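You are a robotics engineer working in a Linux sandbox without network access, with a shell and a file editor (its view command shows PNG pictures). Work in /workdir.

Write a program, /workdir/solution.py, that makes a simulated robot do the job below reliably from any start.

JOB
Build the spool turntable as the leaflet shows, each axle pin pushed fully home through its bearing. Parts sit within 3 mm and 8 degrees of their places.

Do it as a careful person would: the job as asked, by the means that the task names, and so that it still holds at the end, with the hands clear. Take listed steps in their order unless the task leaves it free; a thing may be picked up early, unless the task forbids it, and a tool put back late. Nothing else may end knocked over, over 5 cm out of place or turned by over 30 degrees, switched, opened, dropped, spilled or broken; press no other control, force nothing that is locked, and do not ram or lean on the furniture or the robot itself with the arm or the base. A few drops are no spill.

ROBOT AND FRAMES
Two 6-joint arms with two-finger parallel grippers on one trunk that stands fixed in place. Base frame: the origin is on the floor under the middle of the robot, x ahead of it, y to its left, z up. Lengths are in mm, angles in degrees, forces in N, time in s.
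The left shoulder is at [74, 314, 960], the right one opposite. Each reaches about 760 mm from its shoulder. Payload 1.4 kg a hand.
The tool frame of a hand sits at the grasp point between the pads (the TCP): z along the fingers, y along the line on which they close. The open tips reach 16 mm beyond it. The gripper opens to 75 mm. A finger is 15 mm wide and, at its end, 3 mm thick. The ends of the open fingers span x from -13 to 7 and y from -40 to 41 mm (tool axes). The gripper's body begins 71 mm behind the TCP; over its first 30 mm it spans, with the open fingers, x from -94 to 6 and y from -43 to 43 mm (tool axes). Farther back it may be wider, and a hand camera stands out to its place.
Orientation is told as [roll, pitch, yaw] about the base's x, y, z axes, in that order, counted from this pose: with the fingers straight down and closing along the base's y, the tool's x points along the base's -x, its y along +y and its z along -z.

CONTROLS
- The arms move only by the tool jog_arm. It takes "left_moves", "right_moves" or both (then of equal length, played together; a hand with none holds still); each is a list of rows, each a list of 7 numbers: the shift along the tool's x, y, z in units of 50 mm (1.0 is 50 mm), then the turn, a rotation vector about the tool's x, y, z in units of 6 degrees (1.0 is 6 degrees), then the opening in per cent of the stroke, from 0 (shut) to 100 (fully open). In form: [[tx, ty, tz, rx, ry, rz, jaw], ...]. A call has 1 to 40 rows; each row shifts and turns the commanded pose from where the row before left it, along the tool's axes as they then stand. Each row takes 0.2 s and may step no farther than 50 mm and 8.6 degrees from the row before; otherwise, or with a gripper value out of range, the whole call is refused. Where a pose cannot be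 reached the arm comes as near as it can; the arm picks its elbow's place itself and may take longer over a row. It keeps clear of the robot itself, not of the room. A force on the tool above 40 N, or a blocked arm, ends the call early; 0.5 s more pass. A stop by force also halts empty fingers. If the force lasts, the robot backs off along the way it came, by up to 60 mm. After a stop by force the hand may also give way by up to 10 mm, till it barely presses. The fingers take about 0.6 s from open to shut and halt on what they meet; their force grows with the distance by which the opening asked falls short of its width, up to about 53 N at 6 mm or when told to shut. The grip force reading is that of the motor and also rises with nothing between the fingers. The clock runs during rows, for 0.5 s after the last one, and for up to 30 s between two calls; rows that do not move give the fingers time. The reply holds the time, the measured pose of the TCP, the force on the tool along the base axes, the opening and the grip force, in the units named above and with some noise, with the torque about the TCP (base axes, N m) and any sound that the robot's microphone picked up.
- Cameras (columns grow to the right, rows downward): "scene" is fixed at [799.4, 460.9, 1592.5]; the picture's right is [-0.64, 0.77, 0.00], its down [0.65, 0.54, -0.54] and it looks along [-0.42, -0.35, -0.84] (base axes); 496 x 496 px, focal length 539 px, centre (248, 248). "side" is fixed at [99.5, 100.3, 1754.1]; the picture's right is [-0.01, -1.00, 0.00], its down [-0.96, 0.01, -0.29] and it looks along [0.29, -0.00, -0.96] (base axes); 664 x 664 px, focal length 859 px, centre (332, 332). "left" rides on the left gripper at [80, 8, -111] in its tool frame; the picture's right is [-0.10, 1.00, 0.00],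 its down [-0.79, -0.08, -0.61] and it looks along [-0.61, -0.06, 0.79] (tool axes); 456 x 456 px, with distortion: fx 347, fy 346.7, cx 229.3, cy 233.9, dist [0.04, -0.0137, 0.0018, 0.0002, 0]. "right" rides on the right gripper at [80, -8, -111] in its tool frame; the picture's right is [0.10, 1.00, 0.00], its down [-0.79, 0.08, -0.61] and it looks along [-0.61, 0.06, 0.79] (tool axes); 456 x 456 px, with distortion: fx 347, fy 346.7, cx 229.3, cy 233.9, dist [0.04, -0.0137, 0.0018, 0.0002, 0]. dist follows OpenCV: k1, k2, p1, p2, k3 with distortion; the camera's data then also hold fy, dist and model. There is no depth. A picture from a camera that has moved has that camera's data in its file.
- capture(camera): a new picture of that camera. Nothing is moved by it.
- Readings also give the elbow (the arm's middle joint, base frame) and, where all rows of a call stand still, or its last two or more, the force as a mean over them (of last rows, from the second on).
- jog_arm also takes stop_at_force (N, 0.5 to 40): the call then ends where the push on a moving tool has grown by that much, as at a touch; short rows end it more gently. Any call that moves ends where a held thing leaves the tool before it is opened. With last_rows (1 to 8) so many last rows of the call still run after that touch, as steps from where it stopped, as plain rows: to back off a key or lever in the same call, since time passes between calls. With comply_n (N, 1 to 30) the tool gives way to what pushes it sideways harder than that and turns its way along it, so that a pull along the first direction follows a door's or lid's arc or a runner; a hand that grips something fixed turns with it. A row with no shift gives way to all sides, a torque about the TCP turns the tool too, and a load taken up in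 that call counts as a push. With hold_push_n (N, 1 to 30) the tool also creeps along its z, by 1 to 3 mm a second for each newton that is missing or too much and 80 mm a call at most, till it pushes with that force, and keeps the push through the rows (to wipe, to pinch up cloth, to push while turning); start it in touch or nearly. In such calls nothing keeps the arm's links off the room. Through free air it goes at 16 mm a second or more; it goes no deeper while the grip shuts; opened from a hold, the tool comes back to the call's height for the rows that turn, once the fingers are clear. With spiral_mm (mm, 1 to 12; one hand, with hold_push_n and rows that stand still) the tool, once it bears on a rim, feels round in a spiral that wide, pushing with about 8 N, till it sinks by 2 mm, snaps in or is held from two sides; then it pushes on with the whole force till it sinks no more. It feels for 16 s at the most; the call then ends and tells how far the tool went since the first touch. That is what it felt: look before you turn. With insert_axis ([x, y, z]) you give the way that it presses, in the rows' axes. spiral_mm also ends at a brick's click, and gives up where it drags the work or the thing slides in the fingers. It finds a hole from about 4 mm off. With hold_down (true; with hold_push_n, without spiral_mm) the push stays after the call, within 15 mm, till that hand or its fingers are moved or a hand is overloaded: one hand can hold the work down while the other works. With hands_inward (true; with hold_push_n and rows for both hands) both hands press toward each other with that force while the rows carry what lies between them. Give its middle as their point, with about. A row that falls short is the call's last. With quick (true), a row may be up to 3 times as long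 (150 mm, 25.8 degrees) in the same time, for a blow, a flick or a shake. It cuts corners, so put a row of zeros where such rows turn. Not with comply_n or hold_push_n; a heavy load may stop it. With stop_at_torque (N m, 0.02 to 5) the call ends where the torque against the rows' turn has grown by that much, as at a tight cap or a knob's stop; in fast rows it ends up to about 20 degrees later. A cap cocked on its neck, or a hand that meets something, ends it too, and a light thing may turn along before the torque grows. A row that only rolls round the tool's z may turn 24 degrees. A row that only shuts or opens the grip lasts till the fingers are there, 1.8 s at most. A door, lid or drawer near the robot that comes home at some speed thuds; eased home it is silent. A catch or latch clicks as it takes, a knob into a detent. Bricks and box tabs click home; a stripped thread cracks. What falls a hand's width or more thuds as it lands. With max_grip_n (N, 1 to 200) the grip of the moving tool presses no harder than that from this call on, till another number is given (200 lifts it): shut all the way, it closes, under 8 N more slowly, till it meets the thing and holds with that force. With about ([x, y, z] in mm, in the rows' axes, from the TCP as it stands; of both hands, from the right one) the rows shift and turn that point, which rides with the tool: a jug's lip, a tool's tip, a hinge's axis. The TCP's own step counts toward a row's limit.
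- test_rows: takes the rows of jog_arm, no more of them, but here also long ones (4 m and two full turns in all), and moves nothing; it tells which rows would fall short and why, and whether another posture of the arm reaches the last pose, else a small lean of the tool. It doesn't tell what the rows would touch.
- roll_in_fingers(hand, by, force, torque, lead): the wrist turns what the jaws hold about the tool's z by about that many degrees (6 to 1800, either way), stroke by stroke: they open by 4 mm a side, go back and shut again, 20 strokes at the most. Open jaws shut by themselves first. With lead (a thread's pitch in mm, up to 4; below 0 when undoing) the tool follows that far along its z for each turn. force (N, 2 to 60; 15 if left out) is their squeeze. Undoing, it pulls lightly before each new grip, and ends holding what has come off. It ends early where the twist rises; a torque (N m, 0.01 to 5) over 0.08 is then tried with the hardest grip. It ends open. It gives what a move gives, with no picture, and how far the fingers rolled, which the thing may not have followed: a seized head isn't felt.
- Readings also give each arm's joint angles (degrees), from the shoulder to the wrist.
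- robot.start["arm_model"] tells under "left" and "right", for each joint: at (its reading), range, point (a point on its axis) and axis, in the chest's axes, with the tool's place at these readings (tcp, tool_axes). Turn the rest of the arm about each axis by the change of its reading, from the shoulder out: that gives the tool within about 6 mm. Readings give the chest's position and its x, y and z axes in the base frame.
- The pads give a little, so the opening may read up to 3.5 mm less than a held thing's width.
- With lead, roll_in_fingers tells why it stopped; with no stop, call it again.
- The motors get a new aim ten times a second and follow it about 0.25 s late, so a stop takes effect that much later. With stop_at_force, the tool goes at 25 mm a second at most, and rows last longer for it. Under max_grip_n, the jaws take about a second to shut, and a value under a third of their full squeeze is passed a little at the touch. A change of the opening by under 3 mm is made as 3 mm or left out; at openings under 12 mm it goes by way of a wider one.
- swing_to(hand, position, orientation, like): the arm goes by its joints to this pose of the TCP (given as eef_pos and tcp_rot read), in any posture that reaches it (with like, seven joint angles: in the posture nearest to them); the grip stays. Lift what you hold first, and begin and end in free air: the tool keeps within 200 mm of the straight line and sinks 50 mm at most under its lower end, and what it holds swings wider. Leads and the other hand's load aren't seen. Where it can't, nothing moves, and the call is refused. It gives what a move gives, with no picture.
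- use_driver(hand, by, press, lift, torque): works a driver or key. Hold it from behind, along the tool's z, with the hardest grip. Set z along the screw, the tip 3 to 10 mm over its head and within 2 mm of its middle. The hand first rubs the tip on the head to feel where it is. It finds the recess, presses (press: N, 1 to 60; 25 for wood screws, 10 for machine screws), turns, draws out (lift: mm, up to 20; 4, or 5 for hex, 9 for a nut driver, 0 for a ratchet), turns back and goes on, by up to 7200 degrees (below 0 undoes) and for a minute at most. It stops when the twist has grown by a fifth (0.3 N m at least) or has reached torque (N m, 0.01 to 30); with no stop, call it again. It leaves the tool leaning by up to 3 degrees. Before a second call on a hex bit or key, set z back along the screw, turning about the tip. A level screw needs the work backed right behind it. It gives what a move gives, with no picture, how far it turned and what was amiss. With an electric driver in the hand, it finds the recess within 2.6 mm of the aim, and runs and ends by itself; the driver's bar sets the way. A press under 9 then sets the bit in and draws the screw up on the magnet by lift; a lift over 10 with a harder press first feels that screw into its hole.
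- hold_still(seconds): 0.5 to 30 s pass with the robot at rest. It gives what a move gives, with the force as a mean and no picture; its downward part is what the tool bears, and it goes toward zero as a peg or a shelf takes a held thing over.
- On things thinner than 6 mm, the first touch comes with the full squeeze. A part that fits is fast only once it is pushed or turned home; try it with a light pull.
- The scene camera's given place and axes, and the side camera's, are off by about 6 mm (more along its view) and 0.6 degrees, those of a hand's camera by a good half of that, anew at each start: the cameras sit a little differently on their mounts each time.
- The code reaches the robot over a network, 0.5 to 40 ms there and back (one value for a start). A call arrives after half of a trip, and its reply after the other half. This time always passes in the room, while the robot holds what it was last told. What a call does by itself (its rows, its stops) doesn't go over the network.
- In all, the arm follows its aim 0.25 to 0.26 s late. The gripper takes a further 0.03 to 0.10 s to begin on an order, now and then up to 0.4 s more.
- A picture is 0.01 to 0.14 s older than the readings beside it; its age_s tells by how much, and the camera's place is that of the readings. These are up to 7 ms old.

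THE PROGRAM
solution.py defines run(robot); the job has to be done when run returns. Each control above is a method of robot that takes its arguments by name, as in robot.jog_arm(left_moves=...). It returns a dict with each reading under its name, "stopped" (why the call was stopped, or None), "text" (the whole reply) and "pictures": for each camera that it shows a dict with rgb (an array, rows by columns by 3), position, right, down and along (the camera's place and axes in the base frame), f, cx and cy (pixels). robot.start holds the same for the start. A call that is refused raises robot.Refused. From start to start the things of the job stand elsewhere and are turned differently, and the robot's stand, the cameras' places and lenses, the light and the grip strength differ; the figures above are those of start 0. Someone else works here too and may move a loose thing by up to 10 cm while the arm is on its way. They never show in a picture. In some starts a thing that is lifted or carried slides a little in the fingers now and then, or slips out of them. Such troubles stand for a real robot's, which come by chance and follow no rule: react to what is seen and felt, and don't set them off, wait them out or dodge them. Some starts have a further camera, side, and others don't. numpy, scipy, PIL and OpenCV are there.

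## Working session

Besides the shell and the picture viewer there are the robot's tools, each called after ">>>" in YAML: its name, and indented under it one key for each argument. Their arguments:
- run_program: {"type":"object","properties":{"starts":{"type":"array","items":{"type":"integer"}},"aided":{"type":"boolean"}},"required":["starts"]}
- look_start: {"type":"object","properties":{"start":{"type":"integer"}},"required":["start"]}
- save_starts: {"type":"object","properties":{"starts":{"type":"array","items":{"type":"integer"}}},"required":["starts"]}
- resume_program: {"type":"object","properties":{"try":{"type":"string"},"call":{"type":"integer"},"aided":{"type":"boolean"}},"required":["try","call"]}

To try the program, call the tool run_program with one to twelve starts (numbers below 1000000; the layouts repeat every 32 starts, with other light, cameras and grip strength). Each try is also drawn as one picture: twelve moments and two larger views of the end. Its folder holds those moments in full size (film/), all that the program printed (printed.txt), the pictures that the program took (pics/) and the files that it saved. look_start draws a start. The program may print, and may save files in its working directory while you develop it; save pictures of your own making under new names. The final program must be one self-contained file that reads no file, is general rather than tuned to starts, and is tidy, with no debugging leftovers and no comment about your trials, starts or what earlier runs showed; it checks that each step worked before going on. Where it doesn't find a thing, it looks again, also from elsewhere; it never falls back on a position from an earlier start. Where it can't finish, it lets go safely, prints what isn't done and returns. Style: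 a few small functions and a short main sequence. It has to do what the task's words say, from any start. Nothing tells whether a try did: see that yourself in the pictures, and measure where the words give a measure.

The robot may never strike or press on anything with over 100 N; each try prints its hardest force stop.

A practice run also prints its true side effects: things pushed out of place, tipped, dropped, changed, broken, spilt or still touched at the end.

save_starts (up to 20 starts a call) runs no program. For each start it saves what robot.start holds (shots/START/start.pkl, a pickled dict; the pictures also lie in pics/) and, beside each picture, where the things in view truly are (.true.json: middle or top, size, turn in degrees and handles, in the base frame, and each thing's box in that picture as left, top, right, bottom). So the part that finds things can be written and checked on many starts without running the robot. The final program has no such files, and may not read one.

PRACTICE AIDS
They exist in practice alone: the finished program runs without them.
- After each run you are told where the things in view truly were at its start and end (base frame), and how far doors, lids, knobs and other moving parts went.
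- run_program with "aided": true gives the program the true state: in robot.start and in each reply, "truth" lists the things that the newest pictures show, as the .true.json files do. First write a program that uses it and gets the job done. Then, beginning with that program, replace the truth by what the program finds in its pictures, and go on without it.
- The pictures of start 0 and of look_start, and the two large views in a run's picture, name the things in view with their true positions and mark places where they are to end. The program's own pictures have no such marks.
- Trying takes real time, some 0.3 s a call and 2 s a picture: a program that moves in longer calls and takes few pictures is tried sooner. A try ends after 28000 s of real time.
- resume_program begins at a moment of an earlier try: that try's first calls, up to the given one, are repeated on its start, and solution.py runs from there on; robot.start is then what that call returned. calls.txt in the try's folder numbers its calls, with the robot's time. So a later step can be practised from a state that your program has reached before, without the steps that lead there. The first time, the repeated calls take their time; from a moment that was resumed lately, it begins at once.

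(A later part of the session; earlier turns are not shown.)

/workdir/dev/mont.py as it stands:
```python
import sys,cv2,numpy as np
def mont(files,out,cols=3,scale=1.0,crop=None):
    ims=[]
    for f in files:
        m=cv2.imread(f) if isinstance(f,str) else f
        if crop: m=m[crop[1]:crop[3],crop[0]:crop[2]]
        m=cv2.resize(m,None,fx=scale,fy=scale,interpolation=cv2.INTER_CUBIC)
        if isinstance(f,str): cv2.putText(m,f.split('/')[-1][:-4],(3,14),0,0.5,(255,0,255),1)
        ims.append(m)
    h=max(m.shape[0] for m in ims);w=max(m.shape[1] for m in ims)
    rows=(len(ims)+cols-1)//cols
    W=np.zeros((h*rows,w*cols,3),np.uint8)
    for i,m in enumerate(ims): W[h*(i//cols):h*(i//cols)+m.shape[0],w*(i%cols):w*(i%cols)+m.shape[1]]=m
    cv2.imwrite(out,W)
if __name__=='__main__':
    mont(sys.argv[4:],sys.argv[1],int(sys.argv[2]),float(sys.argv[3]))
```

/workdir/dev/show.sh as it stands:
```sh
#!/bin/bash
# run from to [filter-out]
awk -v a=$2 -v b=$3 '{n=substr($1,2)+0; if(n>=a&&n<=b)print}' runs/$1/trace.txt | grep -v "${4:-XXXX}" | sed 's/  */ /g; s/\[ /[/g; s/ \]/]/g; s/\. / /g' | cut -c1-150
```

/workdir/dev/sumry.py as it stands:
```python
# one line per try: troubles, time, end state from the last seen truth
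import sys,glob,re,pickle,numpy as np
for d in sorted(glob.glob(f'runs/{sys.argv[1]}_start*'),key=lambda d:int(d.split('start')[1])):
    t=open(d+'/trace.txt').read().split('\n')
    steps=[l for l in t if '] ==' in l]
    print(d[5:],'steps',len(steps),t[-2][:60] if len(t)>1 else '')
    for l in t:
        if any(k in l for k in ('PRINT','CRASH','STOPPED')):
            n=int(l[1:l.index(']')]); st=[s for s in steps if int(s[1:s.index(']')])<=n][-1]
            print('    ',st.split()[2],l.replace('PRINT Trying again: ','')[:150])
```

>>> run_program:
  starts: [3300,3301,3302,3322,3324,3326]
  aided: true

```text
start 3300: the program ran to its end; ended at 922 s after 445 calls; force stops 0; side effects: none; picture: runs/024_start3300/film.png
truly, at the start (base frame, mm): teal turntable base middle [488.0, -52.0, 748.0], turned 88.0 degrees; skate bearing middle [613.0, 248.0, 750.0], turned -149.0 degrees; yellow axle pin middle [521.0, 260.0, 745.0], turned -110.0 degrees; skate bearing middle [610.0, 202.0, 750.0], turned -150.0 degrees; yellow axle pin middle [505.0, 217.0, 745.0], turned -110.0 degrees; skate bearing middle [607.0, 156.0, 750.0], turned -150.0 degrees; yellow axle pin middle [489.0, 173.0, 745.0], turned -110.0 degrees; skate bearing middle [605.0, 112.0, 751.0], turned -93.0 degrees; orange spool platter middle [495.0, -223.0, 746.0], turned 99.0 degrees; pin board middle [505.0, 217.0, 736.0], turned -110.0 degrees; bearing stand middle [609.0, 180.0, 741.0], turned -93.0 degrees
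truly, at the end (base frame, mm): teal turntable base middle [437.0, 47.0, 748.0], turned 177.0 degrees; skate bearing middle [398.0, 72.0, 746.0], turned -123.0 degrees; yellow axle pin middle [485.0, 71.0, 746.0], turned -72.0 degrees; skate bearing middle [478.0, 68.0, 746.0], turned 117.0 degrees; yellow axle pin middle [393.0, 76.0, 746.0], turned -124.0 degrees; skate bearing middle [435.0, 1.0, 746.0], turned 177.0 degrees; yellow axle pin middle [435.0, -6.0, 746.0], turned -5.0 degrees; skate bearing middle [437.0, 47.0, 761.0], turned -90.0 degrees; orange spool platter middle [437.0, 47.0, 774.0], turned 131.0 degrees; pin board middle [505.0, 217.0, 736.0], turned -110.0 degrees; red scrap tray middle [560.0, 520.0, 741.0], turned -90.0 degrees; blue silicone sock middle [520.0, 650.0, 744.0], turned -90.0 degrees; knurled collar middle [450.0, 700.0, 736.0], turned -90.0 degrees; bearing stand middle [608.0, 181.0, 741.0], turned -93.0 degrees

start 3301: the program ran to its end; ended at 552 s after 266 calls; force stops 0; side effects: none; picture: runs/024_start3301/film.png
truly, at the start (base frame, mm): teal turntable base middle [492.0, -71.0, 748.0], turned 126.0 degrees; skate bearing middle [637.0, 228.0, 750.0], turned -147.0 degrees; yellow axle pin middle [458.0, 224.0, 745.0], turned -108.0 degrees; skate bearing middle [635.0, 183.0, 750.0], turned -148.0 degrees; yellow axle pin middle [444.0, 181.0, 745.0], turned -108.0 degrees; skate bearing middle [634.0, 137.0, 750.0], turned -148.0 degrees; yellow axle pin middle [429.0, 137.0, 745.0], turned -108.0 degrees; skate bearing middle [633.0, 93.0, 751.0], turned -92.0 degrees; orange spool platter middle [508.0, -286.0, 746.0], turned -157.0 degrees; pin board middle [443.0,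 181.0, 736.0], turned -108.0 degrees; bearing stand middle [635.0, 161.0, 741.0], turned -92.0 degrees; turntable leaflet middle [779.0, 185.0, 863.0], turned -90.0 degrees
truly, at the end (base frame, mm): teal turntable base middle [417.0, 3.0, 748.0], turned 170.0 degrees; skate bearing middle [637.0, 229.0, 750.0], turned -169.0 degrees; yellow axle pin middle [458.0, 224.0, 745.0], turned -108.0 degrees; skate bearing middle [492.0, 52.0, 733.0], turned 160.0 degrees; yellow axle pin middle [444.0, 181.0, 745.0], turned -108.0 degrees; skate bearing middle [381.0, 33.0, 747.0], turned 50.0 degrees; yellow axle pin middle [429.0, 137.0, 745.0], turned -108.0 degrees; skate bearing middle [633.0, 93.0, 751.0], turned -92.0 degrees; orange spool platter middle [508.0, -286.0, 746.0], turned -157.0 degrees; pin board middle [443.0, 181.0, 736.0], turned -108.0 degrees; red scrap tray middle [560.0, 520.0, 741.0], turned -90.0 degrees

start 3302: the program ran to its end; ended at 993 s after 464 calls; force stops 0; side effects: none; picture: runs/024_start3302/film.png
truly, at the start (base frame, mm): teal turntable base middle [518.0, -22.0, 748.0], turned 18.0 degrees; skate bearing middle [544.0, 309.0, 750.0], turned -151.0 degrees; yellow axle pin middle [357.0, 177.0, 745.0], turned -73.0 degrees; skate bearing middle [540.0, 263.0, 750.0], turned -151.0 degrees; yellow axle pin middle [370.0, 133.0, 745.0], turned -73.0 degrees; skate bearing middle [536.0, 217.0, 750.0], turned -152.0 degrees; yellow axle pin middle [383.0, 89.0, 745.0], turned -73.0 degrees; skate bearing middle [532.0, 173.0, 751.0], turned -95.0 degrees; orange spool platter middle [472.0, -254.0, 746.0], turned -52.0 degrees; red scrap tray middle [510.0, 570.0, 741.0], turned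 -90.0 degrees; blue silicone sock middle [470.0, 700.0, 744.0], turned -90.0 degrees; knurled collar middle [400.0, 750.0, 736.0], turned -90.0 degrees; pin board middle [370.0, 133.0, 736.0], turned -73.0 degrees; orange cooling duct middle [560.0, 710.0, 748.0], turned -90.0 degrees; bearing stand middle [538.0, 241.0, 741.0], turned -95.0 degrees
truly, at the end (base frame, mm): teal turntable base middle [405.0, -41.0, 748.0], turned -74.0 degrees; skate bearing middle [372.0, -10.0, 746.0], turned -134.0 degrees; yellow axle pin middle [393.0, -93.0, 746.0], turned 176.0 degrees; skate bearing middle [394.0, -86.0, 746.0], turned -14.0 degrees; yellow axle pin middle [367.0, -4.0, 746.0], turned -136.0 degrees; skate bearing middle [449.0, -28.0, 746.0], turned -76.0 degrees; yellow axle pin middle [456.0, -26.0, 746.0], turned 107.0 degrees; skate bearing middle [405.0, -41.0, 761.0], turned -170.0 degrees; orange spool platter middle [405.0, -41.0, 774.0], turned -22.0 degrees; pin board middle [370.0, 133.0, 736.0], turned -73.0 degrees; bearing stand middle [537.0, 241.0, 741.0], turned -95.0 degrees; red scrap tray middle [510.0, 570.0, 741.0], turned -90.0 degrees

start 3322: the program ran to its end; ended at 1017 s after 483 calls; force stops 0; side effects: none; picture: runs/024_start3322/film.png
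truly, at the start (base frame, mm): teal turntable base middle [533.0, 36.0, 748.0], turned -61.0 degrees; skate bearing middle [588.0, 336.0, 750.0], turned -136.0 degrees; yellow axle pin middle [453.0, 343.0, 745.0], turned -76.0 degrees; skate bearing middle [596.0, 290.0, 750.0], turned -137.0 degrees; yellow axle pin middle [464.0, 299.0, 745.0], turned -76.0 degrees; skate bearing middle [603.0, 245.0, 750.0], turned -138.0 degrees; yellow axle pin middle [476.0, 254.0, 745.0], turned -76.0 degrees; skate bearing middle [610.0, 202.0, 751.0], turned -81.0 degrees; orange spool platter middle [572.0, -215.0, 746.0], turned -58.0 degrees; pin board middle [464.0, 299.0, 736.0], turned -76.0 degrees; bearing stand middle [599.0, 269.0, 741.0], turned -81.0 degrees
truly, at the end (base frame, mm): teal turntable base middle [437.0, 49.0, 748.0], turned 176.0 degrees; skate bearing middle [434.0, 4.0, 746.0], turned -4.0 degrees; yellow axle pin middle [433.0, -4.0, 747.0], turned -4.0 degrees; skate bearing middle [399.0, 74.0, 746.0], turned 56.0 degrees; yellow axle pin middle [393.0, 79.0, 746.0], turned -125.0 degrees; skate bearing middle [477.0, 69.0, 746.0], turned -64.0 degrees; yellow axle pin middle [484.0, 73.0, 746.0], turned 116.0 degrees; skate bearing middle [436.0, 49.0, 761.0], turned -105.0 degrees; orange spool platter middle [436.0, 49.0, 774.0], turned -24.0 degrees; pin board middle [464.0, 299.0, 736.0], turned -76.0 degrees; bearing stand middle [597.0, 270.0, 741.0], turned -82.0 degrees

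start 3324: the program ran to its end; ended at 879 s after 415 calls; force stops 0; side effects: none; picture: runs/024_start3324/film.png
truly, at the start (base frame, mm): teal turntable base middle [532.0, -97.0, 748.0], turned -51.0 degrees; skate bearing middle [620.0, 184.0, 750.0], turned -179.0 degrees; yellow axle pin middle [462.0, 159.0, 745.0], turned -88.0 degrees; skate bearing middle [595.0, 146.0, 750.0], turned 180.0 degrees; yellow axle pin middle [463.0, 113.0, 745.0], turned -88.0 degrees; skate bearing middle [569.0, 108.0, 750.0], turned 179.0 degrees; yellow axle pin middle [464.0, 67.0, 745.0], turned -88.0 degrees; skate bearing middle [545.0, 71.0, 751.0], turned -124.0 degrees; orange spool platter middle [476.0, -342.0, 746.0], turned -34.0 degrees; knurled collar middle [450.0, 650.0, 736.0], turned -90.0 degrees; red scrap tray middle [560.0, 470.0, 741.0], turned -90.0 degrees; orange cooling duct middle [610.0, 610.0, 748.0], turned -90.0 degrees; pin board middle [462.0, 113.0, 736.0], turned -88.0 degrees
truly, at the end (base frame, mm): teal turntable base middle [398.0, -55.0, 748.0], turned 162.0 degrees; skate bearing middle [367.0, -21.0, 746.0], turned 42.0 degrees; yellow axle pin middle [381.0, -106.0, 747.0], turned -180.0 degrees; skate bearing middle [384.0, -98.0, 746.0], turned -18.0 degrees; yellow axle pin middle [362.0, -16.0, 747.0], turned -137.0 degrees; skate bearing middle [442.0, -45.0, 746.0], turned -78.0 degrees; yellow axle pin middle [450.0, -44.0, 746.0], turned 103.0 degrees; skate bearing middle [398.0, -55.0, 761.0], turned 132.0 degrees; orange spool platter middle [397.0, -55.0, 774.0], turned 7.0 degrees; red scrap tray middle [560.0, 470.0, 741.0], turned -90.0 degrees; pin board middle [462.0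, 113.0, 736.0], turned -88.0 degrees

start 3326: the program ran to its end; ended at 2985 s after 1123 calls; force stops 0; side effects: none; picture: runs/024_start3326/film.png
truly, at the start (base frame, mm): teal turntable base middle [497.0, 52.0, 748.0], turned 167.0 degrees; skate bearing middle [494.0, 354.0, 750.0], turned -129.0 degrees; yellow axle pin middle [364.0, 241.0, 745.0], turned -101.0 degrees; skate bearing middle [508.0, 310.0, 750.0], turned -129.0 degrees; yellow axle pin middle [355.0, 195.0, 745.0], turned -101.0 degrees; skate bearing middle [522.0, 266.0, 750.0], turned -130.0 degrees; yellow axle pin middle [347.0, 150.0, 745.0], turned -101.0 degrees; skate bearing middle [535.0, 224.0, 751.0], turned -73.0 degrees; orange spool platter middle [515.0, -203.0, 746.0], turned 105.0 degrees; pin board middle [355.0, 196.0, 736.0], turned -101.0 degrees; red scrap tray middle [510.0, 620.0, 741.0], turned -90.0 degrees; blue silicone sock middle [470.0, 750.0, 744.0], turned -90.0 degrees; bearing stand middle [515.0, 289.0, 741.0], turned -73.0 degrees; winder leaflet middle [731.0, -140.0, 863.0], turned 90.0 degrees
truly, at the end (base frame, mm): teal turntable base middle [446.0, 35.0, 748.0], turned 175.0 degrees; skate bearing middle [494.0, 354.0, 750.0], turned 32.0 degrees; yellow axle pin middle [364.0, 241.0, 745.0], turned -101.0 degrees; skate bearing middle [449.0, 5.0, 746.0], turned -4.0 degrees; yellow axle pin middle [355.0, 195.0, 745.0], turned -101.0 degrees; skate bearing middle [408.0, 61.0, 747.0], turned 54.0 degrees; yellow axle pin middle [347.0, 150.0, 745.0], turned -101.0 degrees; skate bearing middle [535.0, 224.0, 751.0], turned -73.0 degrees; orange spool platter middle [515.0, -203.0, 746.0], turned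 105.0 degrees; pin board middle [355.0, 196.0, 736.0], turned -101.0 degrees; bearing stand middle [514.0, 289.0, 741.0], turned -73.0 degrees; red scrap tray middle [510.0, 620.0, 741.0], turned -90.0 degrees
```

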